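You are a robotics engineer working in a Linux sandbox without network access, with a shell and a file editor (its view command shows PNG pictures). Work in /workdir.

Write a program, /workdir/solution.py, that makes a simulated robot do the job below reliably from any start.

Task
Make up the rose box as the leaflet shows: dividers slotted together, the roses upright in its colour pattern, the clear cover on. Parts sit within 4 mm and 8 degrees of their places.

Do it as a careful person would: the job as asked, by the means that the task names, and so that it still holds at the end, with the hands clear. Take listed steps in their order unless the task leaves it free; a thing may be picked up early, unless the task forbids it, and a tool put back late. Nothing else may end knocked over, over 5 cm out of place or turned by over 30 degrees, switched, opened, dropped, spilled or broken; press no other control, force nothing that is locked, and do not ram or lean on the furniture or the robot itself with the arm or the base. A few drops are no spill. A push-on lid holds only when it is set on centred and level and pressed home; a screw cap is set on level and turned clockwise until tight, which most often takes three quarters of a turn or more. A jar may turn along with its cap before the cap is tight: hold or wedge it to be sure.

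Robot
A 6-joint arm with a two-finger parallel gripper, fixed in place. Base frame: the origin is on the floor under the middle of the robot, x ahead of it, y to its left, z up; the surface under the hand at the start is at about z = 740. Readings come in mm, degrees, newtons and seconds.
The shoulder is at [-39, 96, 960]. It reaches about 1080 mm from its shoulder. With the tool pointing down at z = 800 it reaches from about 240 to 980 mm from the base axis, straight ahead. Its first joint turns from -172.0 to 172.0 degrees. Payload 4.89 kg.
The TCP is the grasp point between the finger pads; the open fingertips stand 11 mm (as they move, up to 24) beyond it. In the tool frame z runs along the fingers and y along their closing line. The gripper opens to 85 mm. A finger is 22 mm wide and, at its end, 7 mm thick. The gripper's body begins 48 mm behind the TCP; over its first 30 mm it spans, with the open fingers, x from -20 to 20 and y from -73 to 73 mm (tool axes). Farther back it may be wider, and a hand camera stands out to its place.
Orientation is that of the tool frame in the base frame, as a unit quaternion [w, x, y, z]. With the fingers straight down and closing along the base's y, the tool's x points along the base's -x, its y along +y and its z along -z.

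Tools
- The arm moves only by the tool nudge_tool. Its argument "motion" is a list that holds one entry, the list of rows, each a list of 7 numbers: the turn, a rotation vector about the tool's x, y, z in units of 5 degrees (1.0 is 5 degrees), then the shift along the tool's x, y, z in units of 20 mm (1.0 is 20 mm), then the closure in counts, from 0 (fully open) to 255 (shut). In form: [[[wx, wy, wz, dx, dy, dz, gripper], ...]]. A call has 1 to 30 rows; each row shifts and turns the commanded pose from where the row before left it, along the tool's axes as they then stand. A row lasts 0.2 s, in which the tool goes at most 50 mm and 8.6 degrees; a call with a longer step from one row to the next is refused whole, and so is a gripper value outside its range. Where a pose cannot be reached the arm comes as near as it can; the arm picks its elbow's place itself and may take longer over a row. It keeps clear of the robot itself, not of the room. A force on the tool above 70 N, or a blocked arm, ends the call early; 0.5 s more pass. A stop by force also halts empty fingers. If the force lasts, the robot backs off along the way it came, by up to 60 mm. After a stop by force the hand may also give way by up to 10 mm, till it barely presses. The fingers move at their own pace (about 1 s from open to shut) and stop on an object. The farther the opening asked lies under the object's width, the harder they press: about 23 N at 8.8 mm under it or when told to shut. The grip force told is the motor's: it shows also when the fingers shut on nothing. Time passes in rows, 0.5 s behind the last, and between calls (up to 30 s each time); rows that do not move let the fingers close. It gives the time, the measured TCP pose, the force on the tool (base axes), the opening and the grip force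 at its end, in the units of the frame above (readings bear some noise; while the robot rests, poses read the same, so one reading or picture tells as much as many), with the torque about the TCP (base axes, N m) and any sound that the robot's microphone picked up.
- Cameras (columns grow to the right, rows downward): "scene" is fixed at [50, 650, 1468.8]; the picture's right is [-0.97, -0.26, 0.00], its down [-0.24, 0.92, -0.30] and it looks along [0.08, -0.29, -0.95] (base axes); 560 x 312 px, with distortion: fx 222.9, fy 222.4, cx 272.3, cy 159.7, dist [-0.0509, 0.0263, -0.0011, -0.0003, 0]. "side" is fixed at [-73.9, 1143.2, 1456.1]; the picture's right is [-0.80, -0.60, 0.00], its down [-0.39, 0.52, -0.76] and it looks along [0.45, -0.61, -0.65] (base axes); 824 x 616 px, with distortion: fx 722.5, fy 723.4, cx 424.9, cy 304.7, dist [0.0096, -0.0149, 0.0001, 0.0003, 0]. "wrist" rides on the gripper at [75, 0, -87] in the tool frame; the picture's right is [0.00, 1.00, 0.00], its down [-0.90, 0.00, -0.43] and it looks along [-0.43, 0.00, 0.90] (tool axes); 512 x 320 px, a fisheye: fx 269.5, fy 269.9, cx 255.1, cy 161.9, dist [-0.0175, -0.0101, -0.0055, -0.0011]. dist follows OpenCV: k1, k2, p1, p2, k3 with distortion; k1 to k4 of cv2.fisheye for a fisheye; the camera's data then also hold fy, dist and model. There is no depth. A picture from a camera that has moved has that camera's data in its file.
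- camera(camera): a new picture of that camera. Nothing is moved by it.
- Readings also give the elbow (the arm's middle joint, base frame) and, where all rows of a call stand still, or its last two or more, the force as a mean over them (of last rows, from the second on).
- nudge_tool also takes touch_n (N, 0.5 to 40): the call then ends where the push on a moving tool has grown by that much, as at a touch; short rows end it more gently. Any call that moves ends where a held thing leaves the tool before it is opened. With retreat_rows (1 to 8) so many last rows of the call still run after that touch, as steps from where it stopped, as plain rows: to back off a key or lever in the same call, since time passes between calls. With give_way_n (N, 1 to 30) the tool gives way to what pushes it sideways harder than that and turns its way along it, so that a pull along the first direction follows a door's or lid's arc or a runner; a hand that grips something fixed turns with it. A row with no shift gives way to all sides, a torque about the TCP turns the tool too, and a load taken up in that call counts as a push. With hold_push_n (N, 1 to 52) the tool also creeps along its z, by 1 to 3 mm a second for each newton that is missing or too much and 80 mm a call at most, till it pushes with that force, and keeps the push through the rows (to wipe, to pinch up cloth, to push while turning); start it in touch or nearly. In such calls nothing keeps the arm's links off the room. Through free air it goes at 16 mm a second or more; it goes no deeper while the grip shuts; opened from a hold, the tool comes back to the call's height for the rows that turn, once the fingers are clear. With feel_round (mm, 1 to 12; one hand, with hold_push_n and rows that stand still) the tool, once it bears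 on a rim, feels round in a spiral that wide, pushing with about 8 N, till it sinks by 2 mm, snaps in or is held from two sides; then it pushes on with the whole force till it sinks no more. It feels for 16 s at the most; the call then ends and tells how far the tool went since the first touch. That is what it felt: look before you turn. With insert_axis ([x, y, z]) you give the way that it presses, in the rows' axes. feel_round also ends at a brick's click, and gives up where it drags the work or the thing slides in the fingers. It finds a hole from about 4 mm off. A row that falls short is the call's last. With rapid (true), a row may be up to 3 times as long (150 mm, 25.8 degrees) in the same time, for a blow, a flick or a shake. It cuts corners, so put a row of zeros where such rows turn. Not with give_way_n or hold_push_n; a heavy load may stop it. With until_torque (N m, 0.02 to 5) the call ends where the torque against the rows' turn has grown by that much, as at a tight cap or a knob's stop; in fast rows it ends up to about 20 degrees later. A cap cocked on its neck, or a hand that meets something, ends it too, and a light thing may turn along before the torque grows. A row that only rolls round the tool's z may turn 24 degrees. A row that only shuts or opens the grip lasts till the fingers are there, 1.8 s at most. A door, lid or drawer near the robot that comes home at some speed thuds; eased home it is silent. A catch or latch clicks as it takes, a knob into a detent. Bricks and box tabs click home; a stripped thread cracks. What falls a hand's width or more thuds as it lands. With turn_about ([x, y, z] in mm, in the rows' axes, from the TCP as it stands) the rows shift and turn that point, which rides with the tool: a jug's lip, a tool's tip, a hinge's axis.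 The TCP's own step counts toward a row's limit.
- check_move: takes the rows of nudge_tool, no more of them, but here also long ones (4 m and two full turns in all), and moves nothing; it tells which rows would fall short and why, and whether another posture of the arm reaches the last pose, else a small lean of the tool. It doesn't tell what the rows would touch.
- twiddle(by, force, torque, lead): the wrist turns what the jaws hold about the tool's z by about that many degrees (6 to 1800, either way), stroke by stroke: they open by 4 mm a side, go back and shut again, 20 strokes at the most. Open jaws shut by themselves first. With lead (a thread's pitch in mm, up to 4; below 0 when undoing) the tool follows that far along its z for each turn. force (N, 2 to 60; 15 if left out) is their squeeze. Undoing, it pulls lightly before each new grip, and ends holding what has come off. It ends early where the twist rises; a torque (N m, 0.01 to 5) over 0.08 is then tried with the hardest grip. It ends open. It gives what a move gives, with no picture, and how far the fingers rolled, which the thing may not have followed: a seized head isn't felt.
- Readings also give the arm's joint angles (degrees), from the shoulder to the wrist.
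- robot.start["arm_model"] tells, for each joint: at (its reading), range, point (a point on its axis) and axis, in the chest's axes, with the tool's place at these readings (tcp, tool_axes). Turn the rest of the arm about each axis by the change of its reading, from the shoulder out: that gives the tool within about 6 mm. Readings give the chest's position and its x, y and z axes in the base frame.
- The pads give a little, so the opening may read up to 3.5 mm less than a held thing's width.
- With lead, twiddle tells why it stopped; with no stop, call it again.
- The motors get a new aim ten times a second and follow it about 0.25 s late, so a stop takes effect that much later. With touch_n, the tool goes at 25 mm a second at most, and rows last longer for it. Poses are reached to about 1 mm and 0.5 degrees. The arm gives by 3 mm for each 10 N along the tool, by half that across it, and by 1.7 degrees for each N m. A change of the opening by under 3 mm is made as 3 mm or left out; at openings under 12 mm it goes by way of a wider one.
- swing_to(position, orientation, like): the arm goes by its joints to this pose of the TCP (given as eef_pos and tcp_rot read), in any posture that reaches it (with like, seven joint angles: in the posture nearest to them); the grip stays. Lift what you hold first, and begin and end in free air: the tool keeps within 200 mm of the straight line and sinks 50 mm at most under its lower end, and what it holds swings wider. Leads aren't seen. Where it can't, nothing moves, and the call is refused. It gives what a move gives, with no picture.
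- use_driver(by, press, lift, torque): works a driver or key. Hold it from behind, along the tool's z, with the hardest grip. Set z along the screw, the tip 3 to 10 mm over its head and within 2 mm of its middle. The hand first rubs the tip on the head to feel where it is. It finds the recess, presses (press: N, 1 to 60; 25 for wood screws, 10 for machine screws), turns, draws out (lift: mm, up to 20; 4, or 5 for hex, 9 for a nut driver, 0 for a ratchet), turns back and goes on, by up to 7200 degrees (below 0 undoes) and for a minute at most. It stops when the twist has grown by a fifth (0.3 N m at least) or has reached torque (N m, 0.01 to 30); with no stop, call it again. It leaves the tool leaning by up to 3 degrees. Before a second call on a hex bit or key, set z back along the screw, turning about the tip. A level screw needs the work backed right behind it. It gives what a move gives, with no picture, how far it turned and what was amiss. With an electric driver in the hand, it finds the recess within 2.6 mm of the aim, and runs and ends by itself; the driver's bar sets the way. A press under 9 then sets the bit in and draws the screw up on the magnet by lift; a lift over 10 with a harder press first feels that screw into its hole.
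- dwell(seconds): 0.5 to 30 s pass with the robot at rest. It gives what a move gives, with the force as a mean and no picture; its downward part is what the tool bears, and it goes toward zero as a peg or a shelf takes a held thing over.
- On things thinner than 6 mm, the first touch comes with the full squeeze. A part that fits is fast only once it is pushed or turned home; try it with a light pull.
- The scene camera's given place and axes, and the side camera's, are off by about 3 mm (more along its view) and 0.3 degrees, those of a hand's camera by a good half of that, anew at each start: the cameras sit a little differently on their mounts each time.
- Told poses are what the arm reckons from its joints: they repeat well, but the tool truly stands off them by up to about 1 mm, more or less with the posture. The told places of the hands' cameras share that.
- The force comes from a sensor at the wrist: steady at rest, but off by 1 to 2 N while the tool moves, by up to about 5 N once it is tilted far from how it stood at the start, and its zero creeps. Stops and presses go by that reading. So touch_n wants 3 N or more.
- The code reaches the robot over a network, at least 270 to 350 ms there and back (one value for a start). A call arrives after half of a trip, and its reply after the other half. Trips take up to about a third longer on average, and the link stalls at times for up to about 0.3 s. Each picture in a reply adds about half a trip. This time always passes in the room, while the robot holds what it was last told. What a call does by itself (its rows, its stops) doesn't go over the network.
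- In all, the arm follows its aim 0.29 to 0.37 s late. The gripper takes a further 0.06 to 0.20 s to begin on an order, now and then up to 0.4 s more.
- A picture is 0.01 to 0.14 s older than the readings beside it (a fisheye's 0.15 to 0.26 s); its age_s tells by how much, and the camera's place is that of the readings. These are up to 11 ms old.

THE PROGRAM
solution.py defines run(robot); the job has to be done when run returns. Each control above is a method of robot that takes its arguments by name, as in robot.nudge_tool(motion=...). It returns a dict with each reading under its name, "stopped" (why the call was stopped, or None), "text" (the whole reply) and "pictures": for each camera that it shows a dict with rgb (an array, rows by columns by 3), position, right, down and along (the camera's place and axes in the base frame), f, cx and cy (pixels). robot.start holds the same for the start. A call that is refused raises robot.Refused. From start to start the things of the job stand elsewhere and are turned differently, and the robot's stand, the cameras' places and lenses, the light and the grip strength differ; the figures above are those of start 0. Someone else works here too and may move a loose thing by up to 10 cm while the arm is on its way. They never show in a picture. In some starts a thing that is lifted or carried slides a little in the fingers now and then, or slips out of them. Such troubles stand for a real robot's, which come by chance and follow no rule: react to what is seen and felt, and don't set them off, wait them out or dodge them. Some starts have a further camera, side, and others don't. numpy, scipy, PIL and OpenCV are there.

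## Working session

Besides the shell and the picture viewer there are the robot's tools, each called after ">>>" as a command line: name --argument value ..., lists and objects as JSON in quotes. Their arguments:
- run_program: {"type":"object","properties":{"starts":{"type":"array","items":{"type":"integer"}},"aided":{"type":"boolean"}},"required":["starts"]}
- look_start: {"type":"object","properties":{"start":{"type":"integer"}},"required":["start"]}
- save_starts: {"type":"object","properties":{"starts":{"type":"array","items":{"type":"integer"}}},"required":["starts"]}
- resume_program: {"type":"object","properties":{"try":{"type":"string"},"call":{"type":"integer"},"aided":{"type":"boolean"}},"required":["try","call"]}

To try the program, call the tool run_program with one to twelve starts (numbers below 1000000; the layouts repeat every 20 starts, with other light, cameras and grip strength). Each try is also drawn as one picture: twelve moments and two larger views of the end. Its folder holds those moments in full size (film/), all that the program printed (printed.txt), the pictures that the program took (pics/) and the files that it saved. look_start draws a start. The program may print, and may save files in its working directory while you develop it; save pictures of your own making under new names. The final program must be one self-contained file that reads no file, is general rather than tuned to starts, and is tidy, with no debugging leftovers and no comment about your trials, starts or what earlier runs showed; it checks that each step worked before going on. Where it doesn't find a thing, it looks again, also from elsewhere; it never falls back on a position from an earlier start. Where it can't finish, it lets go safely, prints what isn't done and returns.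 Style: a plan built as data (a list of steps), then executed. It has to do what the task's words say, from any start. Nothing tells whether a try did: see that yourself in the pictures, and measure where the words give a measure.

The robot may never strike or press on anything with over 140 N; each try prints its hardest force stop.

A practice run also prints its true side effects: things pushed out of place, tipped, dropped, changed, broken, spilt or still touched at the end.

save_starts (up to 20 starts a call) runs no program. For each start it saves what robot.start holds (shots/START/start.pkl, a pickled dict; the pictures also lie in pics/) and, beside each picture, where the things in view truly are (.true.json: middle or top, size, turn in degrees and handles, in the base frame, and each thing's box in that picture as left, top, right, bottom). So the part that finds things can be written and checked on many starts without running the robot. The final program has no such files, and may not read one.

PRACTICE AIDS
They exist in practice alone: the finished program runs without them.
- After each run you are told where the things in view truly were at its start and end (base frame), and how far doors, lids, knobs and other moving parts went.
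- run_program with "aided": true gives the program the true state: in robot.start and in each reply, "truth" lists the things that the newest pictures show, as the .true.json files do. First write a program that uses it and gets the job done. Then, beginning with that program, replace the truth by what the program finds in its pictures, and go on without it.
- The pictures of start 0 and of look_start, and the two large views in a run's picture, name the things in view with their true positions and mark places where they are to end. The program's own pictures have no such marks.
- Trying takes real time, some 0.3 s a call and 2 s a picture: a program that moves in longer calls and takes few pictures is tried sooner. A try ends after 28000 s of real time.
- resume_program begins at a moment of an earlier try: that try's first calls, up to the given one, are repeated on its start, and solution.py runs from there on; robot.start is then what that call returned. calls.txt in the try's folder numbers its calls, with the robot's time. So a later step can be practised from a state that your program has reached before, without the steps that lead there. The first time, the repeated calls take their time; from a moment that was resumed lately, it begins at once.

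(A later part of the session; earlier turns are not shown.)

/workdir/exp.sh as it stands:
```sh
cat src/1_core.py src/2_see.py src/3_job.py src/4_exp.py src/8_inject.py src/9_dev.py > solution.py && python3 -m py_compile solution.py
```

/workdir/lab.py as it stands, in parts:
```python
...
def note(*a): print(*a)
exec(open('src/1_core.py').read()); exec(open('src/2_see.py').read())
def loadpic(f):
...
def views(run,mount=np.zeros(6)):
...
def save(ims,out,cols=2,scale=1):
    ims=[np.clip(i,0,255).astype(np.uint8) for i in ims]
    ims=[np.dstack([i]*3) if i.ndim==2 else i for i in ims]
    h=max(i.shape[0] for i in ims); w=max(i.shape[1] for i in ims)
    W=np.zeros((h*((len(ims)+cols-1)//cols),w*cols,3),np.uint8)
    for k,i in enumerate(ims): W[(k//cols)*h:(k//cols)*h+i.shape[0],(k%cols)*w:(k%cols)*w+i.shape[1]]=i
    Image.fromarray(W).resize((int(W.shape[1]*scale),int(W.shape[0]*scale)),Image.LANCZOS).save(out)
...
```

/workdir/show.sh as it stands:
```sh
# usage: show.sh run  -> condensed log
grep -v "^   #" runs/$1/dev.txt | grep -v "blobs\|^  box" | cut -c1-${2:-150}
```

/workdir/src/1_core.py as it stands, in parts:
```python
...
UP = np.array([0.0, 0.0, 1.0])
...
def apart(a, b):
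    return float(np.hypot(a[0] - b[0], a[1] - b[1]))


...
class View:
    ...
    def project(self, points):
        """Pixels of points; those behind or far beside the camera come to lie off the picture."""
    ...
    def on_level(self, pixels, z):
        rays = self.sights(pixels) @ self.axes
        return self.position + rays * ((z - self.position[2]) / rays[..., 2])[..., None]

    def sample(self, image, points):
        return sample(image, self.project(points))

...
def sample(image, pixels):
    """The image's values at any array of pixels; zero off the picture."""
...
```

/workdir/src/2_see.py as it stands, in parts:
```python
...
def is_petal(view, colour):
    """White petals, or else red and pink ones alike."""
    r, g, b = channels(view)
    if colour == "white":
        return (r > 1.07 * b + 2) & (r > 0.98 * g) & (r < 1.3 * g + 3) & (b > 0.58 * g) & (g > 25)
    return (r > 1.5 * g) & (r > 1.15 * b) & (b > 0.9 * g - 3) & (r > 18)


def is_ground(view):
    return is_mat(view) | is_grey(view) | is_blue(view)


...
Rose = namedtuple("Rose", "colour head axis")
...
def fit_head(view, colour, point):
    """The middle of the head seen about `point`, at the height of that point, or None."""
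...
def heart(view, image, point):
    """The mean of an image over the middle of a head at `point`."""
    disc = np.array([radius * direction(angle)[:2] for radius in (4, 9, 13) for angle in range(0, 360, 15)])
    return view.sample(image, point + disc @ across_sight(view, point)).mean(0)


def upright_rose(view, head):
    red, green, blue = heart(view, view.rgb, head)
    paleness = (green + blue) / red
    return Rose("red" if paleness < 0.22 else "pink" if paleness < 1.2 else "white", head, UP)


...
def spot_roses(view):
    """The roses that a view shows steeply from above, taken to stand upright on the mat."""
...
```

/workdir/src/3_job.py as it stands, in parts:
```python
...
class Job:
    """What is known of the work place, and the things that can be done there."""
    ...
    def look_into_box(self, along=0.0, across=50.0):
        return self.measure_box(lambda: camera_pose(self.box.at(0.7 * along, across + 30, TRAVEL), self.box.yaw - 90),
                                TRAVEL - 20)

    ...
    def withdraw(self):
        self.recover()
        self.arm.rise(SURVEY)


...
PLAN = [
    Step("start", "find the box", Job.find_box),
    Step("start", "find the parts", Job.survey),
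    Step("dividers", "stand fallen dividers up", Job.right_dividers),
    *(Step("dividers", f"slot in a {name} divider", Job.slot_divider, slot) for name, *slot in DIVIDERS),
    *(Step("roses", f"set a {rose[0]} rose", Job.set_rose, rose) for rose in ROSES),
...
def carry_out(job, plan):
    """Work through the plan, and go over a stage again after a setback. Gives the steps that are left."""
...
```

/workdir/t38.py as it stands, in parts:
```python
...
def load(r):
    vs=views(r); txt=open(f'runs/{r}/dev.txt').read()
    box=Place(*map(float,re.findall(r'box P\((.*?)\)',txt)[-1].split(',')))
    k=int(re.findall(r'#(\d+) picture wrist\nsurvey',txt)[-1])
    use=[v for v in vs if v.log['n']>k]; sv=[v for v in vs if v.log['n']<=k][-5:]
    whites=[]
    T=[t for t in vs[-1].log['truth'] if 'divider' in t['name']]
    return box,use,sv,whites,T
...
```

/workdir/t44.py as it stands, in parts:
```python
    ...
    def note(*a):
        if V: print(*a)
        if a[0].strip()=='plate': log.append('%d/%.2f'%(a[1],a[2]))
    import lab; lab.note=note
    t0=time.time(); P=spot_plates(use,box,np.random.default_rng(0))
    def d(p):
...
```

>>> run_program --starts '[162,163,164,167,168,169,171,173,174,176]'

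```text
start 162: the program ran to its end; ended at 800 s after 458 calls; force stops 0; side effects: none; picture: runs/025_start162/film.png
truly, at the start (base frame, mm): long divider middle [568.0, 710.0, 766.0], turned -90.0 degrees; long divider middle [594.0, 710.0, 766.0], turned -90.0 degrees; short divider middle [490.0, 710.0, 766.0], turned -90.0 degrees; short divider middle [516.0, 710.0, 766.0], turned -90.0 degrees; short divider middle [542.0, 710.0, 766.0], turned -90.0 degrees; red paper rose middle [302.0, 527.0, 777.0], turned 176.0 degrees; pink paper rose middle [436.0, 741.0, 777.0], turned -90.0 degrees; pink paper rose middle [374.0, 803.0, 777.0], turned -90.0 degrees; red paper rose middle [304.0, 325.0, 777.0], turned -29.0 degrees; pink paper rose middle [374.0, 679.0, 777.0], turned -90.0 degrees; white paper rose middle [312.0, 741.0, 777.0], turned -90.0 degrees; white paper rose middle [436.0, 803.0, 777.0], turned -90.0 degrees; pink paper rose middle [282.0, 434.0, 777.0], turned -143.0 degrees; red paper rose middle [436.0, 679.0, 777.0], turned -90.0 degrees; pink paper rose middle [374.0, 741.0, 777.0], turned -90.0 degrees; pink paper rose middle [312.0, 803.0, 777.0], turned -90.0 degrees
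truly, at the end (base frame, mm): long divider middle [503.0, 425.0, 771.0], turned -90.0 degrees; long divider middle [445.0, 425.0, 771.0], turned -90.0 degrees; short divider middle [473.0, 483.0, 771.0], turned 180.0 degrees; short divider middle [474.0, 367.0, 771.0], turned -180.0 degrees; short divider middle [474.0, 425.0, 771.0], turned -180.0 degrees; red paper rose middle [416.0, 340.0, 782.0], turned 160.0 degrees; pink paper rose middle [531.0, 456.0, 782.0], turned -135.0 degrees; pink paper rose middle [473.0, 514.0, 782.0], turned -45.0 degrees; red paper rose middle [531.0, 339.0, 782.0], turned -44.0 degrees; pink paper rose middle [473.0, 339.0, 782.0], turned -45.0 degrees; white paper rose middle [473.0, 397.0, 782.0], turned -90.0 degrees; white paper rose middle [473.0, 456.0, 782.0], turned -75.0 degrees; pink paper rose middle [532.0, 397.0, 782.0], turned 158.0 degrees; red paper rose middle [416.0, 514.0, 782.0], turned -105.0 degrees; pink paper rose middle [415.0, 397.0, 782.0], turned -150.0 degrees; pink paper rose middle [416.0, 455.0, 782.0], turned -165.0 degrees

start 163: the program ran to its end; ended at 851 s after 477 calls; force stops 0; side effects: none; picture: runs/025_start163/film.png
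truly, at the start (base frame, mm): long divider middle [518.0, 710.0, 766.0], turned -90.0 degrees; long divider middle [544.0, 710.0, 766.0], turned -90.0 degrees; short divider middle [440.0, 710.0, 766.0], turned -90.0 degrees; short divider middle [466.0, 710.0, 766.0], turned -90.0 degrees; short divider middle [492.0, 710.0, 766.0], turned -90.0 degrees; red paper rose middle [262.0, 679.0, 777.0], turned -90.0 degrees; pink paper rose middle [386.0, 741.0, 777.0], turned -90.0 degrees; pink paper rose middle [326.0, 828.0, 777.0], turned 9.0 degrees; red paper rose middle [386.0, 617.0, 777.0], turned -90.0 degrees; pink paper rose middle [324.0, 679.0, 777.0], turned -90.0 degrees; white paper rose middle [262.0, 741.0, 777.0], turned -90.0 degrees; white paper rose middle [386.0, 803.0, 777.0], turned -90.0 degrees; pink paper rose middle [253.0, 518.0, 777.0], turned 40.0 degrees; red paper rose middle [386.0, 679.0, 777.0], turned -90.0 degrees; pink paper rose middle [324.0, 741.0, 777.0], turned -90.0 degrees; pink paper rose middle [262.0, 803.0, 777.0], turned -90.0 degrees
truly, at the end (base frame, mm): long divider middle [453.0, 425.0, 771.0], turned -90.0 degrees; long divider middle [396.0, 425.0, 771.0], turned -90.0 degrees; short divider middle [424.0, 483.0, 771.0], turned 180.0 degrees; short divider middle [425.0, 367.0, 771.0], turned -180.0 degrees; short divider middle [425.0, 425.0, 771.0], turned -180.0 degrees; red paper rose middle [366.0, 512.0, 782.0], turned -124.0 degrees; pink paper rose middle [482.0, 454.0, 782.0], turned -135.0 degrees; pink paper rose middle [366.0, 454.0, 782.0], turned -67.0 degrees; red paper rose middle [483.0, 339.0, 782.0], turned -105.0 degrees; pink paper rose middle [423.0, 338.0, 782.0], turned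 -45.0 degrees; white paper rose middle [424.0, 396.0, 782.0], turned -91.0 degrees; white paper rose middle [423.0, 455.0, 782.0], turned -135.0 degrees; pink paper rose middle [483.0, 396.0, 782.0], turned -35.0 degrees; red paper rose middle [483.0, 512.0, 782.0], turned -105.0 degrees; pink paper rose middle [366.0, 397.0, 782.0], turned -165.0 degrees; pink paper rose middle [423.0, 513.0, 782.0], turned -75.0 degrees

start 164: the program ran to its end; ended at 881 s after 533 calls; force stops 0; side effects: none; picture: runs/025_start164/film.png
truly, at the start (base frame, mm): long divider middle [518.0, 710.0, 766.0], turned -90.0 degrees; long divider middle [544.0, 710.0, 766.0], turned -90.0 degrees; short divider middle [440.0, 710.0, 766.0], turned -90.0 degrees; short divider middle [466.0, 710.0, 766.0], turned -90.0 degrees; short divider middle [492.0, 710.0, 766.0], turned -90.0 degrees; red paper rose middle [262.0, 679.0, 777.0], turned -90.0 degrees; pink paper rose middle [386.0, 741.0, 777.0], turned -90.0 degrees; pink paper rose middle [324.0, 803.0, 777.0], turned -90.0 degrees; red paper rose middle [254.0, 432.0, 777.0], turned 100.0 degrees; pink paper rose middle [324.0, 679.0, 777.0], turned -90.0 degrees; white paper rose middle [262.0, 741.0, 777.0], turned -90.0 degrees; white paper rose middle [386.0, 803.0, 777.0], turned -90.0 degrees; pink paper rose middle [262.0, 617.0, 777.0], turned -90.0 degrees; red paper rose middle [386.0, 679.0, 777.0], turned -90.0 degrees; pink paper rose middle [324.0, 741.0, 777.0], turned -90.0 degrees; pink paper rose middle [262.0, 803.0, 777.0], turned -90.0 degrees
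truly, at the end (base frame, mm): long divider middle [451.0, 425.0, 771.0], turned -90.0 degrees; long divider middle [393.0, 425.0, 771.0], turned -90.0 degrees; short divider middle [422.0, 482.0, 771.0], turned -180.0 degrees; short divider middle [423.0, 367.0, 771.0], turned -180.0 degrees; short divider middle [422.0, 425.0, 771.0], turned -180.0 degrees; red paper rose middle [362.0, 510.0, 782.0], turned -115.0 degrees; pink paper rose middle [479.0, 455.0, 782.0], turned -135.0 degrees; pink paper rose middle [421.0, 512.0, 782.0], turned -45.0 degrees; red paper rose middle [480.0, 338.0, 782.0], turned 88.0 degrees; pink paper rose middle [421.0, 337.0, 782.0], turned -45.0 degrees; white paper rose middle [422.0, 396.0, 782.0], turned -90.0 degrees; white paper rose middle [421.0, 454.0, 782.0], turned -75.0 degrees; pink paper rose middle [478.0, 396.0, 782.0], turned -164.0 degrees; red paper rose middle [479.0, 512.0, 782.0], turned -105.0 degrees; pink paper rose middle [362.0, 396.0, 782.0], turned -165.0 degrees; pink paper rose middle [362.0, 454.0, 782.0], turned -164.0 degrees
set a red rose: the part isn't in the fingers
set a red rose: the part isn't in the fingers

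start 167: the program ran to its end; ended at 961 s after 548 calls; force stops 0; side effects: none; picture: runs/025_start167/film.png
truly, at the start (base frame, mm): long divider middle [518.0, 710.0, 766.0], turned -90.0 degrees; long divider middle [544.0, 710.0, 766.0], turned -90.0 degrees; short divider middle [440.0, 710.0, 766.0], turned -90.0 degrees; short divider middle [466.0, 710.0, 766.0], turned -90.0 degrees; short divider middle [492.0, 710.0, 766.0], turned -90.0 degrees; red paper rose middle [274.0, 460.0, 777.0], turned -140.0 degrees; pink paper rose middle [386.0, 741.0, 777.0], turned -90.0 degrees; pink paper rose middle [236.0, 549.0, 777.0], turned -55.0 degrees; red paper rose middle [386.0, 617.0, 777.0], turned -90.0 degrees; pink paper rose middle [308.0, 678.0, 777.0], turned 163.0 degrees; white paper rose middle [262.0, 741.0, 777.0], turned -90.0 degrees; white paper rose middle [386.0, 803.0, 777.0], turned -90.0 degrees; pink paper rose middle [262.0, 617.0, 777.0], turned -90.0 degrees; red paper rose middle [386.0, 679.0, 777.0], turned -90.0 degrees; pink paper rose middle [324.0, 741.0, 777.0], turned -90.0 degrees; pink paper rose middle [262.0, 803.0, 777.0], turned -90.0 degrees
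truly, at the end (base frame, mm): long divider middle [451.0, 424.0, 771.0], turned -90.0 degrees; long divider middle [392.0, 424.0, 771.0], turned -90.0 degrees; short divider middle [422.0, 424.0, 771.0], turned 180.0 degrees; short divider middle [421.0, 366.0, 771.0], turned -180.0 degrees; short divider middle [422.0, 482.0, 771.0], turned 180.0 degrees; red paper rose middle [479.0, 337.0, 782.0], turned -153.0 degrees; pink paper rose middle [363.0, 394.0, 782.0], turned -135.0 degrees; pink paper rose middle [480.0, 396.0, 782.0], turned -135.0 degrees; red paper rose middle [363.0, 337.0, 782.0], turned -90.0 degrees; pink paper rose middle [479.0, 453.0, 782.0], turned 87.0 degrees; white paper rose middle [422.0, 395.0, 782.0], turned -90.0 degrees; white paper rose middle [422.0, 453.0, 782.0], turned 165.0 degrees; pink paper rose middle [421.0, 337.0, 782.0], turned -45.0 degrees; red paper rose middle [364.0, 512.0, 782.0], turned -105.0 degrees; pink paper rose middle [421.0, 512.0, 782.0], turned -75.0 degrees; pink paper rose middle [363.0, 454.0, 782.0], turned -165.0 degrees
slot in a short divider: stopped in row 4: the held thing left the tool

start 168: the program ran to its end; ended at 796 s after 457 calls; force stops 0; side effects: none; picture: runs/025_start168/film.png
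truly, at the start (base frame, mm): long divider middle [518.0, 710.0, 766.0], turned -90.0 degrees; long divider middle [544.0, 710.0, 766.0], turned -90.0 degrees; short divider middle [440.0, 710.0, 766.0], turned -90.0 degrees; short divider middle [466.0, 710.0, 766.0], turned -90.0 degrees; short divider middle [492.0, 710.0, 766.0], turned -90.0 degrees; red paper rose middle [262.0, 679.0, 777.0], turned -90.0 degrees; pink paper rose middle [386.0, 741.0, 777.0], turned -90.0 degrees; pink paper rose middle [233.0, 550.0, 777.0], turned -167.0 degrees; red paper rose middle [265.0, 357.0, 777.0], turned 128.0 degrees; pink paper rose middle [324.0, 679.0, 777.0], turned -90.0 degrees; white paper rose middle [262.0, 741.0, 777.0], turned -90.0 degrees; white paper rose middle [386.0, 803.0, 777.0], turned -90.0 degrees; pink paper rose middle [262.0, 617.0, 777.0], turned -90.0 degrees; red paper rose middle [235.0, 431.0, 777.0], turned -134.0 degrees; pink paper rose middle [324.0, 741.0, 777.0], turned -90.0 degrees; pink paper rose middle [262.0, 803.0, 777.0], turned -90.0 degrees
truly, at the end (base frame, mm): long divider middle [453.0, 425.0, 771.0], turned -90.0 degrees; long divider middle [395.0, 425.0, 771.0], turned -90.0 degrees; short divider middle [423.0, 483.0, 771.0], turned -180.0 degrees; short divider middle [424.0, 367.0, 771.0], turned -180.0 degrees; short divider middle [424.0, 425.0, 771.0], turned -180.0 degrees; red paper rose middle [365.0, 512.0, 782.0], turned -120.0 degrees; pink paper rose middle [366.0, 396.0, 782.0], turned -135.0 degrees; pink paper rose middle [482.0, 396.0, 782.0], turned 118.0 degrees; red paper rose middle [482.0, 338.0, 782.0], turned 113.0 degrees; pink paper rose middle [482.0, 455.0, 782.0], turned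 -135.0 degrees; white paper rose middle [424.0, 396.0, 782.0], turned -90.0 degrees; white paper rose middle [423.0, 454.0, 782.0], turned -104.0 degrees; pink paper rose middle [424.0, 339.0, 782.0], turned -75.0 degrees; red paper rose middle [366.0, 338.0, 782.0], turned -164.0 degrees; pink paper rose middle [424.0, 512.0, 782.0], turned -75.0 degrees; pink paper rose middle [366.0, 454.0, 782.0], turned -165.0 degrees

start 169: the program ran to its end; ended at 1023 s after 628 calls; force stops 0; side effects: none; picture: runs/025_start169/film.png
truly, at the start (base frame, mm): long divider middle [618.0, 710.0, 766.0], turned -90.0 degrees; long divider middle [644.0, 710.0, 766.0], turned -90.0 degrees; short divider middle [540.0, 710.0, 766.0], turned -90.0 degrees; short divider middle [566.0, 710.0, 766.0], turned -90.0 degrees; short divider middle [592.0, 710.0, 766.0], turned -90.0 degrees; red paper rose middle [357.0, 469.0, 777.0], turned -146.0 degrees; pink paper rose middle [486.0, 741.0, 777.0], turned -90.0 degrees; pink paper rose middle [424.0, 803.0, 777.0], turned -90.0 degrees; red paper rose middle [486.0, 617.0, 777.0], turned -90.0 degrees; pink paper rose middle [376.0, 665.0, 777.0], turned 176.0 degrees; white paper rose middle [362.0, 741.0, 777.0], turned -90.0 degrees; white paper rose middle [486.0, 803.0, 777.0], turned -90.0 degrees; pink paper rose middle [559.0, 880.0, 760.0], turned 177.0 degrees; red paper rose middle [486.0, 679.0, 777.0], turned -90.0 degrees; pink paper rose middle [424.0, 741.0, 777.0], turned -90.0 degrees; pink paper rose middle [362.0, 803.0, 777.0], turned -90.0 degrees
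truly, at the end (base frame, mm): long divider middle [552.0, 424.0, 771.0], turned -90.0 degrees; long divider middle [494.0, 425.0, 771.0], turned -90.0 degrees; short divider middle [524.0, 482.0, 771.0], turned 179.0 degrees; short divider middle [523.0, 366.0, 771.0], turned 180.0 degrees; short divider middle [523.0, 424.0, 771.0], turned 180.0 degrees; red paper rose middle [357.0, 469.0, 777.0], turned -146.0 degrees; pink paper rose middle [522.0, 337.0, 782.0], turned -46.0 degrees; pink paper rose middle [464.0, 396.0, 782.0], turned -136.0 degrees; red paper rose middle [486.0, 617.0, 777.0], turned -90.0 degrees; pink paper rose middle [582.0, 395.0, 782.0], turned 116.0 degrees; white paper rose middle [523.0, 396.0, 782.0], turned -91.0 degrees; white paper rose middle [523.0, 455.0, 782.0], turned -76.0 degrees; pink paper rose middle [559.0, 880.0, 760.0], turned 177.0 degrees; red paper rose middle [486.0, 679.0, 777.0], turned -90.0 degrees; pink paper rose middle [580.0, 454.0, 782.0], turned -150.0 degrees; pink paper rose middle [522.0, 513.0, 782.0], turned -75.0 degrees
set a pink rose: the part isn't to be seen
set a pink rose: the part isn't to be seen
set a pink rose: the part isn't to be seen
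set a pink rose: the part isn't to be seen
set a pink rose: the part isn't to be seen
Not done: set a pink rose; set a red rose; set a red rose; set a red rose; set a red rose; keep the box open;

start 171: the program ran to its end; ended at 963 s after 550 calls; force stops 0; side effects: none; picture: runs/025_start171/film.png
truly, at the start (base frame, mm): long divider middle [518.0, 710.0, 766.0], turned -90.0 degrees; long divider middle [544.0, 710.0, 766.0], turned -90.0 degrees; short divider middle [440.0, 710.0, 766.0], turned -90.0 degrees; short divider middle [466.0, 710.0, 766.0], turned -90.0 degrees; short divider middle [492.0, 710.0, 766.0], turned -90.0 degrees; red paper rose middle [233.0, 444.0, 777.0], turned -36.0 degrees; pink paper rose middle [386.0, 741.0, 777.0], turned -90.0 degrees; pink paper rose middle [324.0, 803.0, 777.0], turned -90.0 degrees; red paper rose middle [245.0, 357.0, 777.0], turned 10.0 degrees; pink paper rose middle [232.0, 641.0, 777.0], turned -149.0 degrees; white paper rose middle [262.0, 741.0, 777.0], turned -90.0 degrees; white paper rose middle [386.0, 803.0, 777.0], turned -90.0 degrees; pink paper rose middle [266.0, 538.0, 777.0], turned 124.0 degrees; red paper rose middle [386.0, 679.0, 777.0], turned -90.0 degrees; pink paper rose middle [457.0, 876.0, 760.0], turned -5.0 degrees; pink paper rose middle [262.0, 803.0, 777.0], turned -90.0 degrees
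truly, at the end (base frame, mm): long divider middle [452.0, 424.0, 771.0], turned -90.0 degrees; long divider middle [394.0, 425.0, 771.0], turned -90.0 degrees; short divider middle [423.0, 483.0, 771.0], turned 180.0 degrees; short divider middle [423.0, 367.0, 771.0], turned 180.0 degrees; short divider middle [423.0, 425.0, 771.0], turned -180.0 degrees; red paper rose middle [481.0, 339.0, 782.0], turned -62.0 degrees; pink paper rose middle [480.0, 454.0, 782.0], turned -150.0 degrees; pink paper rose middle [365.0, 396.0, 782.0], turned -135.0 degrees; red paper rose middle [363.0, 337.0, 782.0], turned -3.0 degrees; pink paper rose middle [423.0, 338.0, 782.0], turned -136.0 degrees; white paper rose middle [422.0, 396.0, 782.0], turned -120.0 degrees; white paper rose middle [422.0, 453.0, 782.0], turned -75.0 degrees; pink paper rose middle [480.0, 396.0, 782.0], turned 45.0 degrees; red paper rose middle [480.0, 512.0, 782.0], turned -105.0 degrees; pink paper rose middle [363.0, 454.0, 782.0], turned -9.0 degrees; pink paper rose middle [422.0, 510.0, 782.0], turned -75.0 degrees
set a red rose: the part isn't in the fingers

start 173: the program ran to its end; ended at 855 s after 485 calls; force stops 0; side effects: none; picture: runs/025_start173/film.png
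truly, at the start (base frame, mm): long divider middle [518.0, 710.0, 766.0], turned -90.0 degrees; long divider middle [544.0, 710.0, 766.0], turned -90.0 degrees; short divider middle [440.0, 710.0, 766.0], turned -90.0 degrees; short divider middle [466.0, 710.0, 766.0], turned -90.0 degrees; short divider middle [492.0, 710.0, 766.0], turned -90.0 degrees; red paper rose middle [262.0, 679.0, 777.0], turned -90.0 degrees; pink paper rose middle [386.0, 741.0, 777.0], turned -90.0 degrees; pink paper rose middle [324.0, 803.0, 777.0], turned -90.0 degrees; red paper rose middle [398.0, 667.0, 777.0], turned 161.0 degrees; pink paper rose middle [263.0, 470.0, 777.0], turned -101.0 degrees; white paper rose middle [262.0, 741.0, 777.0], turned -90.0 degrees; white paper rose middle [386.0, 803.0, 777.0], turned -90.0 degrees; pink paper rose middle [241.0, 575.0, 777.0], turned -29.0 degrees; red paper rose middle [249.0, 361.0, 777.0], turned 150.0 degrees; pink paper rose middle [324.0, 741.0, 777.0], turned -90.0 degrees; pink paper rose middle [262.0, 803.0, 777.0], turned -90.0 degrees
truly, at the end (base frame, mm): long divider middle [450.0, 425.0, 771.0], turned -90.0 degrees; long divider middle [393.0, 425.0, 771.0], turned -90.0 degrees; short divider middle [422.0, 483.0, 771.0], turned 180.0 degrees; short divider middle [422.0, 367.0, 771.0], turned -180.0 degrees; short divider middle [422.0, 425.0, 771.0], turned -180.0 degrees; red paper rose middle [364.0, 512.0, 782.0], turned -120.0 degrees; pink paper rose middle [479.0, 454.0, 782.0], turned -135.0 degrees; pink paper rose middle [423.0, 512.0, 782.0], turned -45.0 degrees; red paper rose middle [478.0, 511.0, 782.0], turned 148.0 degrees; pink paper rose middle [479.0, 397.0, 782.0], turned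 -164.0 degrees; white paper rose middle [421.0, 395.0, 782.0], turned -90.0 degrees; white paper rose middle [421.0, 454.0, 782.0], turned -85.0 degrees; pink paper rose middle [421.0, 338.0, 782.0], turned -15.0 degrees; red paper rose middle [479.0, 338.0, 782.0], turned 135.0 degrees; pink paper rose middle [362.0, 396.0, 782.0], turned -165.0 degrees; pink paper rose middle [363.0, 455.0, 782.0], turned -165.0 degrees
set a white rose: the fingers met something on the way down

start 174: the program ran to its end; ended at 943 s after 531 calls; force stops 0; side effects: none; picture: runs/025_start174/film.png
truly, at the start (base frame, mm): long divider middle [518.0, 660.0, 766.0], turned -90.0 degrees; long divider middle [544.0, 660.0, 766.0], turned -90.0 degrees; short divider middle [440.0, 660.0, 766.0], turned -90.0 degrees; short divider middle [466.0, 660.0, 766.0], turned -90.0 degrees; short divider middle [492.0, 660.0, 766.0], turned -90.0 degrees; red paper rose middle [262.0, 629.0, 777.0], turned -90.0 degrees; pink paper rose middle [386.0, 691.0, 777.0], turned -90.0 degrees; pink paper rose middle [293.0, 463.0, 777.0], turned -91.0 degrees; red paper rose middle [386.0, 567.0, 777.0], turned -90.0 degrees; pink paper rose middle [324.0, 629.0, 777.0], turned -90.0 degrees; white paper rose middle [262.0, 691.0, 777.0], turned -90.0 degrees; white paper rose middle [386.0, 753.0, 777.0], turned -90.0 degrees; pink paper rose middle [234.0, 329.0, 777.0], turned 3.0 degrees; red paper rose middle [386.0, 629.0, 777.0], turned -90.0 degrees; pink paper rose middle [324.0, 691.0, 777.0], turned -90.0 degrees; pink paper rose middle [300.0, 780.0, 777.0], turned 116.0 degrees
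truly, at the end (base frame, mm): long divider middle [452.0, 374.0, 771.0], turned -90.0 degrees; long divider middle [394.0, 374.0, 771.0], turned -90.0 degrees; short divider middle [423.0, 374.0, 771.0], turned -180.0 degrees; short divider middle [423.0, 316.0, 771.0], turned -180.0 degrees; short divider middle [423.0, 432.0, 771.0], turned -180.0 degrees; red paper rose middle [363.0, 462.0, 782.0], turned -122.0 degrees; pink paper rose middle [364.0, 345.0, 782.0], turned -135.0 degrees; pink paper rose middle [482.0, 344.0, 782.0], turned -122.0 degrees; red paper rose middle [482.0, 286.0, 782.0], turned -105.0 degrees; pink paper rose middle [481.0, 403.0, 782.0], turned -135.0 degrees; white paper rose middle [423.0, 344.0, 782.0], turned -90.0 degrees; white paper rose middle [424.0, 403.0, 782.0], turned -90.0 degrees; pink paper rose middle [424.0, 287.0, 782.0], turned 34.0 degrees; red paper rose middle [480.0, 461.0, 782.0], turned -105.0 degrees; pink paper rose middle [423.0, 461.0, 782.0], turned -75.0 degrees; pink paper rose middle [365.0, 403.0, 782.0], turned 44.0 degrees
slot in a short divider: stopped in row 4: the held thing left the tool

start 176: the program ran to its end; ended at 772 s after 459 calls; force stops 0; side effects: none; picture: runs/025_start176/film.png
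truly, at the start (base frame, mm): long divider middle [340.0, 568.0, 766.0], turned 0.0 degrees; long divider middle [340.0, 594.0, 766.0], turned 0.0 degrees; short divider middle [340.0, 490.0, 766.0], turned 0.0 degrees; short divider middle [340.0, 516.0, 766.0], turned 0.0 degrees; short divider middle [340.0, 542.0, 766.0], turned 0.0 degrees; red paper rose middle [371.0, 312.0, 777.0], turned 0.0 degrees; pink paper rose middle [309.0, 436.0, 777.0], turned 0.0 degrees; pink paper rose middle [247.0, 374.0, 777.0], turned 0.0 degrees; red paper rose middle [433.0, 436.0, 777.0], turned 0.0 degrees; pink paper rose middle [541.0, 296.0, 777.0], turned 115.0 degrees; white paper rose middle [309.0, 312.0, 777.0], turned 0.0 degrees; white paper rose middle [247.0, 436.0, 777.0], turned 0.0 degrees; pink paper rose middle [774.0, 289.0, 777.0], turned 104.0 degrees; red paper rose middle [371.0, 436.0, 777.0], turned 0.0 degrees; pink paper rose middle [309.0, 374.0, 777.0], turned 0.0 degrees; pink paper rose middle [247.0, 312.0, 777.0], turned 0.0 degrees
truly, at the end (base frame, mm): long divider middle [624.0, 502.0, 771.0], turned 0.0 degrees; long divider middle [624.0, 444.0, 771.0], turned 0.0 degrees; short divider middle [566.0, 473.0, 771.0], turned 90.0 degrees; short divider middle [683.0, 473.0, 771.0], turned 90.0 degrees; short divider middle [624.0, 473.0, 771.0], turned 90.0 degrees; red paper rose middle [537.0, 416.0, 782.0], turned 0.0 degrees; pink paper rose middle [595.0, 532.0, 782.0], turned 45.0 degrees; pink paper rose middle [537.0, 473.0, 782.0], turned -60.0 degrees; red paper rose middle [713.0, 415.0, 782.0], turned 0.0 degrees; pink paper rose middle [653.0, 530.0, 782.0], turned 174.0 degrees; white paper rose middle [654.0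, 473.0, 782.0], turned 0.0 degrees; white paper rose middle [594.0, 472.0, 782.0], turned -15.0 degrees; pink paper rose middle [711.0, 473.0, 782.0], turned 89.0 degrees; red paper rose middle [537.0, 530.0, 782.0], turned -15.0 degrees; pink paper rose middle [653.0, 415.0, 782.0], turned 45.0 degrees; pink paper rose middle [595.0, 415.0, 782.0], turned 30.0 degrees
```

```bash
cd /workdir && for s in 162 163 164 167 168 171 173 174 176; do echo -n "$s: "; grep "^cover" runs/025_start$s/dev.txt | tail -1 | cut -c1-110; done; sh show.sh 025_start169 330 | grep "^survey\|^box" | sed -n '1,2p;4,5p'; ls runs/025_start169 runs/025_start169/film
```

```text
162: cover P(473.1,425.2,90.00) (P(473.8,426.5,89.94) 819.56 [0.26 0.08])
163: cover P(424.4,424.8,90.00) (P(424.6,424.9,90.07) 819.41 [0.19 0.14])
164: cover P(421.6,425.6,90.00) (P(421.9,425.6,90.16) 820.56 [0.33 0.02])
167: cover P(420.9,424.3,90.00) (P(421.7,424.5,90.10) 821.02 [0.17 0.24])
168: cover P(423.8,425.8,90.00) (P(424.0,426.3,90.47) 820.04 [0.11 0.02])
171: cover P(421.3,424.5,90.00) (P(421.7,425.1,89.92) 819.70 [0.26 0.24])
173: cover P(421.5,425.4,90.00) (P(421.8,425.3,89.70) 821.08 [-0.01  0.05])
174: cover P(423.6,374.1,90.00) (P(424.0,373.9,90.43) 821.00 [ 0.04 -0.45])
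176: cover P(626.6,473.0,0.00) (P(624.7,472.3,-0.18) 819.34 [0.08 0.05])
box P(525.2,425.4,89.67) mount [ 1.52  0.42 -1.24  0.09 -0.07 -0.02]
survey (P(617.4,685.3,87.07) P(539.6,708.6,90.00)) P(478.2,93.4,6.00) 11 ((p [424. 741.]) (p [486. 741.]) (r [486. 617.]) (w [362. 741.]) (p [424. 803.]) (w [486. 803.]) (r [348. 598.]) (p [362. 803.]) (p [376. 665.]) (r [486. 680.]) (r [356. 469.]))
survey (P(332.0,405.5,92.20) P(330.8,758.6,90.00)) P(476.0,92.7,6.00) 13 ((p [465. 397.]) (r [350. 598.]) (p [581. 396.]) (r [486. 679.]) (p [580. 455.]) (r [486. 617.]) (w [519. 458.]) (r [357. 470.]) (w [528. 399.]) (p [521. 339.]) (p [521. 515.]) (w [551. 872.]) (w [700. 682.]))
survey () P(478.5,92.7,6.00) 11 ((p [465. 396.]) (r [486. 617.]) (w [527. 399.]) (r [349. 597.]) (w [528. 458.]) (r [487. 679.]) (r [356. 469.]) (p [584. 395.]) (p [524. 515.]) (p [524. 340.]) (p [584. 455.]))
runs/025_start169:
calls.txt
dev.txt
film
film.png
log.jsonl
pics
printed.txt
solution.py

runs/025_start169/film:
00_0s.png
01_41s.png
02_80s.png
03_119s.png
04_169s.png
05_242s.png
06_334s.png
07_471s.png
08_660s.png
09_775s.png
10_913s.png
11_1023s.png
```

```bash
cd /workdir && cat > t45.py <<'EOF'
from lab import *
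r=sys.argv[1]; p=np.array(eval(sys.argv[2]),float)
vs=views(r); out=[]
for v in vs:
    q=v.project(p)
    if 20<q[0]<490 and 20<q[1]<300 and np.linalg.norm(v.position-p)<420 and v.sample(v.clear,p[None])[0]>0.9: out.append((np.linalg.norm(v.position-p),v,q))
print(len(vs),len(out)); ims=[]; seen=[]
for d,v,q in sorted(out,key=lambda e:e[0]):
    if any(np.linalg.norm(v.position-s)<30 for s in seen): continue
    seen.append(v.position); im=np.ascontiguousarray(np.clip(v.rgb*1.3,0,255).astype(np.uint8)); cv2.circle(im,tuple(int(x) for x in q),40,(255,255,0),1); ims.append(im)
    print(v.log['n'],v.position,[(x.colour,x.head[:2].round()) for x in spot_roses(v) if apart(x.head,p)<80])
    if len(ims)==4: break
save(ims,'o.png')
EOF
python3 t45.py 025_start169 "[559,880,760]"
```

```text
246 54
176 [541.37 781.62 961.91] [('white', array([557., 875.]))]
182 [431.74 750.98 941.51] []
218 [484.27 740.72 963.01] [('white', array([550., 870.]))]
220 [513.97 688.62 962.51] []
```

View /workdir/o.png

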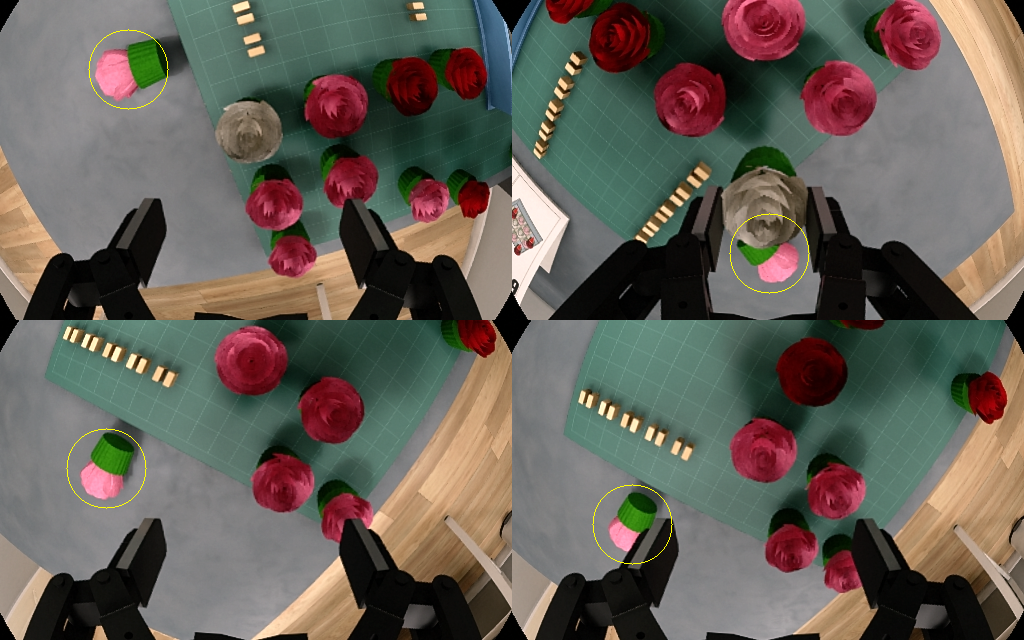

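```bash
cd /workdir && cat > t46.py <<'EOF'
from lab import *
import re
rows=[]
for r in sys.argv[2:]:
    vs=views(r); txt=open(f'runs/{r}/dev.txt').read()
    ks=[int(k) for k in re.findall(r'#(\d+) picture wrist\n(?:survey|  rose)',txt)]
    for i,v in enumerate(vs):
        if any(k-10<v.log['n']<=k for k in ks[:1]) or any(v.log['n']==k-2 for k in ks[1:]):
            for x in spot_roses(v): rows.append((r,v.log['n'],x.colour,*x.head[:2],*heart(v,v.rgb,x.head),heart(v,is_petal(v,'red'),x.head),heart(v,is_petal(v,'white'),x.head)))
pickle.dump(rows,open(sys.argv[1],'wb'))
EOF
python3 t46.py a.pkl 025_start162 025_start169 025_start171 025_start176 023_start120 & python3 t46.py b.pkl 025_start164 025_start167 025_start173 025_start174 023_start121 023_start125; wait
python3 - <<'EOF'
import pickle,numpy as np
np.set_printoptions(suppress=True,precision=2,linewidth=200)
R=pickle.load(open('/workdir/a.pkl','rb'))+pickle.load(open('/workdir/b.pkl','rb'))
for c in('red','pink','white'):
    A=np.array([r[5:] for r in R if r[2]==c]); r,g,b=A[:,:3].T
    q=[0,1,50,99,100]
    print(c,len(A),'pale',np.percentile((g+b)/r,q),'mag',np.percentile((r+b)/g,q),'r',np.percentile(r,q),'redmask',np.percentile(A[:,3],q[:2]+q[-1:]),'whitemask',np.percentile(A[:,4],q[:2]+q[-1:]))
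for r in sorted(R,key=lambda r:-r[5])[:8]: print(r[0][9:],r[1],r[2],np.array(r[3:]))
EOF
```

```text
red 249 pale [0.04 0.04 0.06 0.1  0.14] mag [15.03 23.68 44.01 69.88 78.64] r [ 24.15  30.91  62.51 111.77 132.57] redmask [0.81 0.9  1.  ] whitemask [0.   0.   0.01]
pink 355 pale [0.31 0.34 0.57 1.12 1.2 ] mag [ 2.76  3.07  6.26 10.73 12.56] r [ 69.2   72.65 109.19 188.85 221.47] redmask [0.82 0.83 1.  ] whitemask [0.   0.   0.09]
white 81 pale [1.28 1.46 1.62 1.7  1.7 ] mag [1.92 1.93 1.99 2.16 2.6 ] r [ 62.47  76.92 107.72 182.11 217.27] redmask [0.  0.  0.8] whitemask [0.02 0.78 1.  ]
120 301 pink [311.7  884.75 221.47 111.84 136.41   1.     0.  ]
174 12 white [208.53  41.05 217.27 185.39 160.52   0.     1.  ]
120 279 pink [306.6  875.77 196.99 103.09 119.6    0.93   0.02]
120 147 pink [306.59 868.12 192.41 112.48 117.51   0.82   0.  ]
171 310 pink [452.62 883.37 190.86  92.06 113.11   0.93   0.  ]
120 20 pink [316.42 874.63 187.14  97.79 113.05   0.93   0.02]
171 266 pink [438.3  874.88 184.66  89.6  108.25   0.97   0.01]
120 321 pink [533.23 230.01 178.53  79.47 101.28   1.     0.  ]
```

```bash
cd /workdir && python3 - <<'EOF'
s=open('src/2_see.py').read()
s=s.replace("""    return (r > 1.5 * g) & (r > 1.15 * b) & (b > 0.9 * g - 3) & (r > 18)""","""    return (r > np.minimum(1.5 * g, g + 50)) & (r > 1.15 * b) & (b > 0.9 * g - 3) & (r > 18)""")
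s=s.replace("""    paleness = (green + blue) / red
    return Rose("red" if paleness < 0.22 else "pink" if paleness < 1.2 else "white", head, UP)""","""    return Rose("red" if green + blue < 0.22 * red else "pink" if red + blue > 2.33 * green else "white", head, UP)""")
open('src/2_see.py','w').write(s)
EOF
cat > t47.py <<'EOF'
from lab import *
r=sys.argv[1]; p=np.array(eval(sys.argv[2]),float)
for v in views(r):
    q=v.project(p)
    if 20<q[0]<490 and 20<q[1]<300 and np.linalg.norm(v.position-p)<330 and v.log['n']<420:
        print(v.log['n'],int(apart(v.position,p)),[(x.colour,x.head[:2].round(),heart(v,v.rgb,x.head).round()) for x in spot_roses(v) if apart(x.head,p)<50])
EOF
python3 t47.py 025_start169 "[559,880,760]" | sed 's/array//g; s/, dtype=float32//'; sh show.sh 025_start173 130 | grep -B7 -A8 SETBACK
```

```text
152 242 []
176 99 [('pink', ([557., 875.]), ([184., 105., 118.]))]
182 181 []
218 158 [('pink', ([550., 870.]), ([175., 110., 113.]))]
220 196 []
226 229 []
240 194 []
242 253 []
270 229 []
286 203 []
292 264 []
  hover (0.52 0.05)
  put [-0.23 -0.4  -0.79] 40.30
  in cell (-29.00 0) (white [-0.94 -0.3 ])
STEP set a white rose (white 29.00 0)
  in cell (29.00 0) None
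  rose white [385.81 803.65 789.  ] [385.81 803.52 787.46] 0.11
  grip 0 (4 1) 44.85 59.85
SETBACK the fingers met something on the way down
STEP set a white rose (white -29.00 0)
  in cell (-29.00 0) (white [-0.83 -0.23])
STEP set a white rose (white 29.00 0)
  in cell (29.00 0) None
survey () P(380.3,48.4,87.00) 12 ((p [324. 742.]) (p [386. 742.]) (r [324. 618.]) (p [324. 804.]) (w [415. 791.]) (w [425. 393.]) 
  rose white [414.63 791.35 789.  ] [414.56 791.29 787.64] 0.07
  grip 0 (4 1) 59.83 59.83
  hover (0.33 0.10)
```

```bash
cd /workdir && sed -i 's/<330 and v.log\[.n.\]<420/<380 and (v.log["n"]<30 or 300<v.log["n"]<400)/' t47.py && python3 t47.py 025_start169 "[559,880,760]" | sed 's/array//g; s/, dtype=float32//'; grep -n "^survey" -B1 runs/025_start169/dev.txt | grep picture | head -4
```

```text
20 199 []
316 198 []
328 199 []
330 224 [('pink', ([542., 876.]), ([188., 108., 123.]))]
332 195 [('pink', ([552., 872.]), ([190., 113., 121.]))]
334 208 [('pink', ([558., 870.]), ([163.,  97.,  99.]))]
384 199 []
396 199 []
398 223 [('pink', ([542., 876.]), ([186., 107., 121.]))]
23-   #20 picture wrist
437-   #316 picture wrist
479-   #356 picture wrist
534-   #384 picture wrist
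```

```bash
cd /workdir && cat > t48.py <<'EOF'
from lab import *
vs={v.log['n']:v for v in views('025_start169')}
v=vs[20]; p=np.array([559,880,762.]); q=v.project(p).astype(int)
save([v.rgb*1.2,np.dstack([is_petal(v,'red'),is_ground(v),v.clear>0])*255.],'o.png')
print(q,v.position,fit_head(v,'red',v.on_level(q,789.)))
EOF
python3 t48.py
```

```text
[155 174] [ 430.88  726.46 1048.99] None
```

View /workdir/o.png

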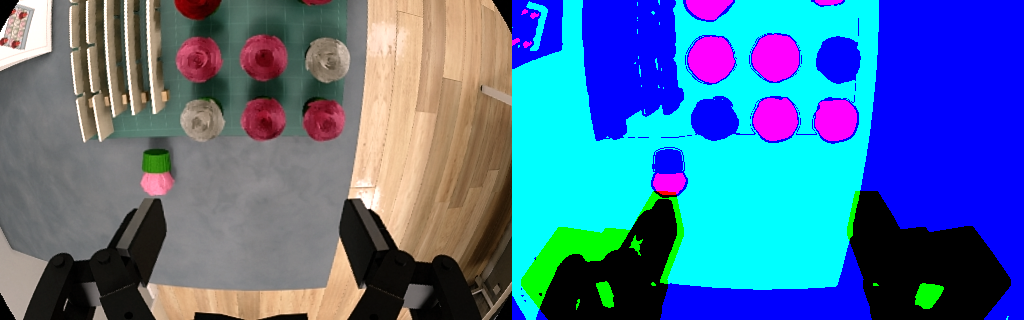

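```bash
cd /workdir && for s in 167 174; do grep -B3 "SETBACK" runs/025_start$s/dev.txt | cut -c1-150; sh show.sh 025_start$s 170 | grep -A22 SETBACK | grep "^plates\|stand\|corner\|drag"; done; for s in 164 171; do grep -B6 "SETBACK" runs/025_start$s/dev.txt | grep -v picture | cut -c1-130;  sh show.sh 025_start$s 110 | grep -A45 SETBACK | grep -m2 "  rose\|stand"; done
```

```text
   #83 t 147.00 [491.2, 702.9, 791.9] F [1.4, 0.6, 0.4] M [-0.1, 0.01, 0.01] w 2.90 17.40   
   #84 t 149.10 [491.2, 702.9, 791.8] F [1.4, 0.3, 0.3] M [-0.06, -0.04, 0.02] w 2.90 16.90   
   #85 t 150.70 [490.9, 703.0, 826.9] F [0.4, 0.3, 0.5] M [-0.07, 0.05, 0.01] w 0.00 18.10  stopped in row 4: the held thing left the tool; the comman
SETBACK stopped in row 4: the held thing left the tool
STEP stand fallen dividers up ()
plates () 5
   #83 t 151.60 [492.9, 653.0, 792.4] F [-2.2, 0.2, 0.6] M [-0.06, 0.03, 0.04] w 2.70 35.80   
   #84 t 153.70 [492.9, 653.0, 792.4] F [-2.9, 0.4, 0.5] M [-0.06, 0.0, 0.04] w 2.70 34.60   
   #85 t 155.40 [493.2, 652.6, 826.8] F [0.2, 0.2, -0.4] M [-0.04, 0.01, -0.02] w 0.00 28.50  stopped in row 4: the held thing left the tool; the comm
SETBACK stopped in row 4: the held thing left the tool
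STEP stand fallen dividers up ()
plates () 5
   #405 t 695.50 [362.0, 511.3, 882.8] F [0.2, 0.6, -0.2] M [-0.1, 0.04, 0.0] w 40.50 0.20   
  hover (0.72 0.13)
   #407 t 697.20 [361.8, 511.4, 880.1] F [0.4, 0.4, 0.7] M [-0.03, 0.03, 0.01] w 40.50 0.10   
SETBACK the part isn't in the fingers
--
   #446 t 748.30 [365.0, 509.6, 881.3] F [-0.6, 0.4, 0.0] M [-0.06, -0.09, 0.0] w 40.50 1.10   
  hover (0.26 -0.06)
   #448 t 750.50 [365.1, 509.7, 877.8] F [-0.2, 0.9, 0.3] M [-0.14, -0.04, 0.04] w 40.10 0.00   
SETBACK the part isn't in the fingers
  rose red [358.66 512.79 789.  ] [358.49 512.89 794.28] 0.22
   #440 t 785.30 [298.1, 658.9, 848.1] F [-0.1, -0.6, 0.5] M [0.08, -0.03, 0.0] w 52.30 0.00   
   #441 t 788.10 [298.1, 659.0, 810.3] F [-0.2, -0.7, 0.7] M [0.09, -0.03, 0.0] w 52.30 0.10 {'touch_n': 4}  
   #442 t 789.50 [298.0, 659.0, 810.3] F [-0.3, -0.9, 0.6] M [0.12, -0.05, 0.0] w 40.30 0.10   
   #443 t 791.70 [298.0, 659.0, 810.3] F [-0.3, -0.7, 0.7] M [0.09, -0.05, 0.0] w 40.30 0.00   
   #444 t 793.30 [297.7, 658.8, 855.9] F [-0.2, -0.8, -0.1] M [0.1, -0.03, -0.02] w 40.30 0.00   
SETBACK the part isn't in the fingers
  rose red [289.23 564.89 789.  ] [289.18 564.91 789.45] 0.05
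```

```bash
cd /workdir && cp src/4_exp.py exp_scen.py && cat > src/4_exp.py <<'EOF'
INJECT={'divider':(0.4,4,22,2)}; SEED=2
def run(robot):
    job=Job(robot)
    left=carry_out(job,PLAN[:8])
    note('LEFT',len(left)); job.withdraw(); job.look_into_box()
EOF
sh exp.sh && sh show.sh 025_start162 >/dev/null; grep -A14 "^divider" runs/025_start162/dev.txt | sed -n 1,16p | cut -c1-70; grep -c . runs/025_start162/calls.txt; sed -n 33,42p runs/025_start162/calls.txt | cut -c1-100
```

```text
divider P(567.5,710.3,89.77)
   #25 t 47.70 [567.5, 674.7, 821.4] F [-0.1, 0.1, 0.6] M [0.01, -0.02
   #26 t 49.90 [568.0, 675.1, 792.6] F [0.0, 0.1, 0.7] M [0.0, 0.0, 0.
   #27 t 51.70 [567.9, 675.1, 792.6] F [-0.5, -0.3, 0.9] M [0.03, 0.03
   #28 t 53.90 [567.9, 675.1, 792.6] F [-0.9, -0.2, 0.7] M [0.02, -0.0
   #29 t 55.70 [567.8, 675.0, 826.9] F [-0.1, 0.1, -0.4] M [-0.02, -0.
   #30 t 59.50 [503.5, 389.5, 861.8] F [-0.3, 0.7, 0.7] M [-0.09, -0.0
   #31 t 61.50 [503.5, 377.6, 862.1] F [0.0, -0.3, 0.4] M [0.05, -0.01
   #32 picture wrist
  box P(474.2,425.5,89.88)
  held P(502.9,412.9,90.10) P(503.4,412.7,90.13)
   #33 t 63.60 [503.4, 390.4, 848.0] F [-0.2, 0.1, 0.4] M [-0.02, -0.0
   #34 t 65.40 [503.1, 391.2, 836.2] F [0.0, 0.0, 0.6] M [-0.01, -0.01
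   #35 t 67.40 [503.0, 387.0, 834.0] F [0.0, 0.6, 0.2] M [-0.08, 0.02,
   #36 t 68.80 [503.1, 389.9, 829.1] F [0.3, 0.1, 0.4] M [0.0, 0.03, 0
--
458
33 63.6 s nudge_tool
34 65.4 s nudge_tool
35 67.4 s nudge_tool
36 68.8 s nudge_tool
37 70.4 s nudge_tool
38 73.3 s nudge_tool
39 73.7 s camera
40 75.3 s nudge_tool
41 77.0 s nudge_tool
42 78.8 s nudge_tool
```

```bash
cd /workdir && sed -i "s/(0.4,4,22,2)/(0.45,4,24,2)/" src/4_exp.py && sh exp.sh
```

```text
(no output)
```

>>> run_program --starts '[180,181,182,183,185,186,195,196]'

```text
start 180: the simulator could not run this start; take another

start 181: the simulator could not run this start; take another

start 182: the simulator could not run this start; take another

start 183: the simulator could not run this start; take another

start 185: the simulator could not run this start; take another

start 186: the simulator could not run this start; take another

start 195: the simulator could not run this start; take another

start 196: the simulator could not run this start; take another
```

```bash
cd /workdir && ls runs | tail -4; ls runs/026* 2>/dev/null | head; df -h /workdir /tmp | cat; du -sh runs; free -g | head -2; ps aux --sort=-%cpu | head -4 | cut -c1-150
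```

```text
026_start185
026_start186
026_start195
026_start196
runs/026_start180:
dev.txt
log.jsonl
pics
printed.txt
solution.py

runs/026_start181:
dev.txt
log.jsonl
Filesystem      Size  Used Avail Use% Mounted on
/dev/vda        252G  3.2G   79G   4% /
/dev/vda        252G  3.2G   79G   4% /
1.7G	runs
               total        used        free      shared  buff/cache   available
Mem:               3           0           3           0           0           3
USER       PID %CPU %MEM    VSZ   RSS TTY      STAT START   TIME COMMAND
root      8038  1.3  0.0      0     0 ?        I<   11:26   0:11 [kworker/1:2H-kblockd]
root        51  0.8  0.0      0     0 ?        S    Dec27   7:03 [kswapd0]
```

```bash
cd /workdir && for s in 180 181 182 183 185 186 195 196; do echo "$s $(grep -c INJECT runs/026_start$s/dev.txt) $(stat -c %y runs/026_start$s/dev.txt | cut -c12-19) $(tail -1 runs/026_start$s/dev.txt | cut -c1-70) | $(tail -1 runs/026_start$s/printed.txt | cut -c1-80)"; done; dmesg 2>/dev/null | grep -i "oom\|killed" | tail -3 | cut -c1-160
```

```text
180 1 11:13:57    #79 picture wrist | slot in a long divider: stopped in row 1: the held thing left the tool
181 1 11:13:47    #79 picture wrist | slot in a long divider: stopped in row 1: the held thing left the tool
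182 1 11:13:53    #84 picture wrist | slot in a long divider: stopped in row 1: the held thing left the tool
183 1 11:14:14    #79 picture wrist | slot in a long divider: stopped in row 1: the held thing left the tool
185 1 11:14:00    #83 picture wrist | slot in a long divider: stopped in row 1: the held thing left the tool
186 1 11:14:07    cands 12427/0.79@[ 270 -119  767    0    0   10] 12939/0.85@[ 265 - | slot in a long divider: stopped in row 1: the held thing left the tool
195 1 11:40:37    plate 22841.30 0.83 231.00 [  3.04 -28.39] 772.10 | slot in a long divider: stopped in row 1: the held thing left the tool
196 1 11:13:47    plate 46584.33 0.91 231.00 [286.19 -79.84] 768.87 | slot in a long divider: stopped in row 1: the held thing left the tool
```

```bash
cd /workdir && cat >> t44.py <<'EOF'
    import resource; print('   peak MB',resource.getrusage(resource.RUSAGE_SELF).ru_maxrss//1024)
EOF
sed -i 's/    t0=time.time(); P=spot_plates/    import resource; m0=resource.getrusage(resource.RUSAGE_SELF).ru_maxrss\/\/1024; t0=time.time(); P=spot_plates/; s/print(.   peak MB.,/print("   MB before\/peak",m0,/' t44.py && python3 t44.py 024_start148:0
```

```text
148:0 101s L(-9,-25,791|10,0) L(288,-93,766|0,0) s(286,-15,767|0,1) s(286,-68,768|0,-1) s(286,-41,768|0,-1)
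   MB before/peak 630 665
```

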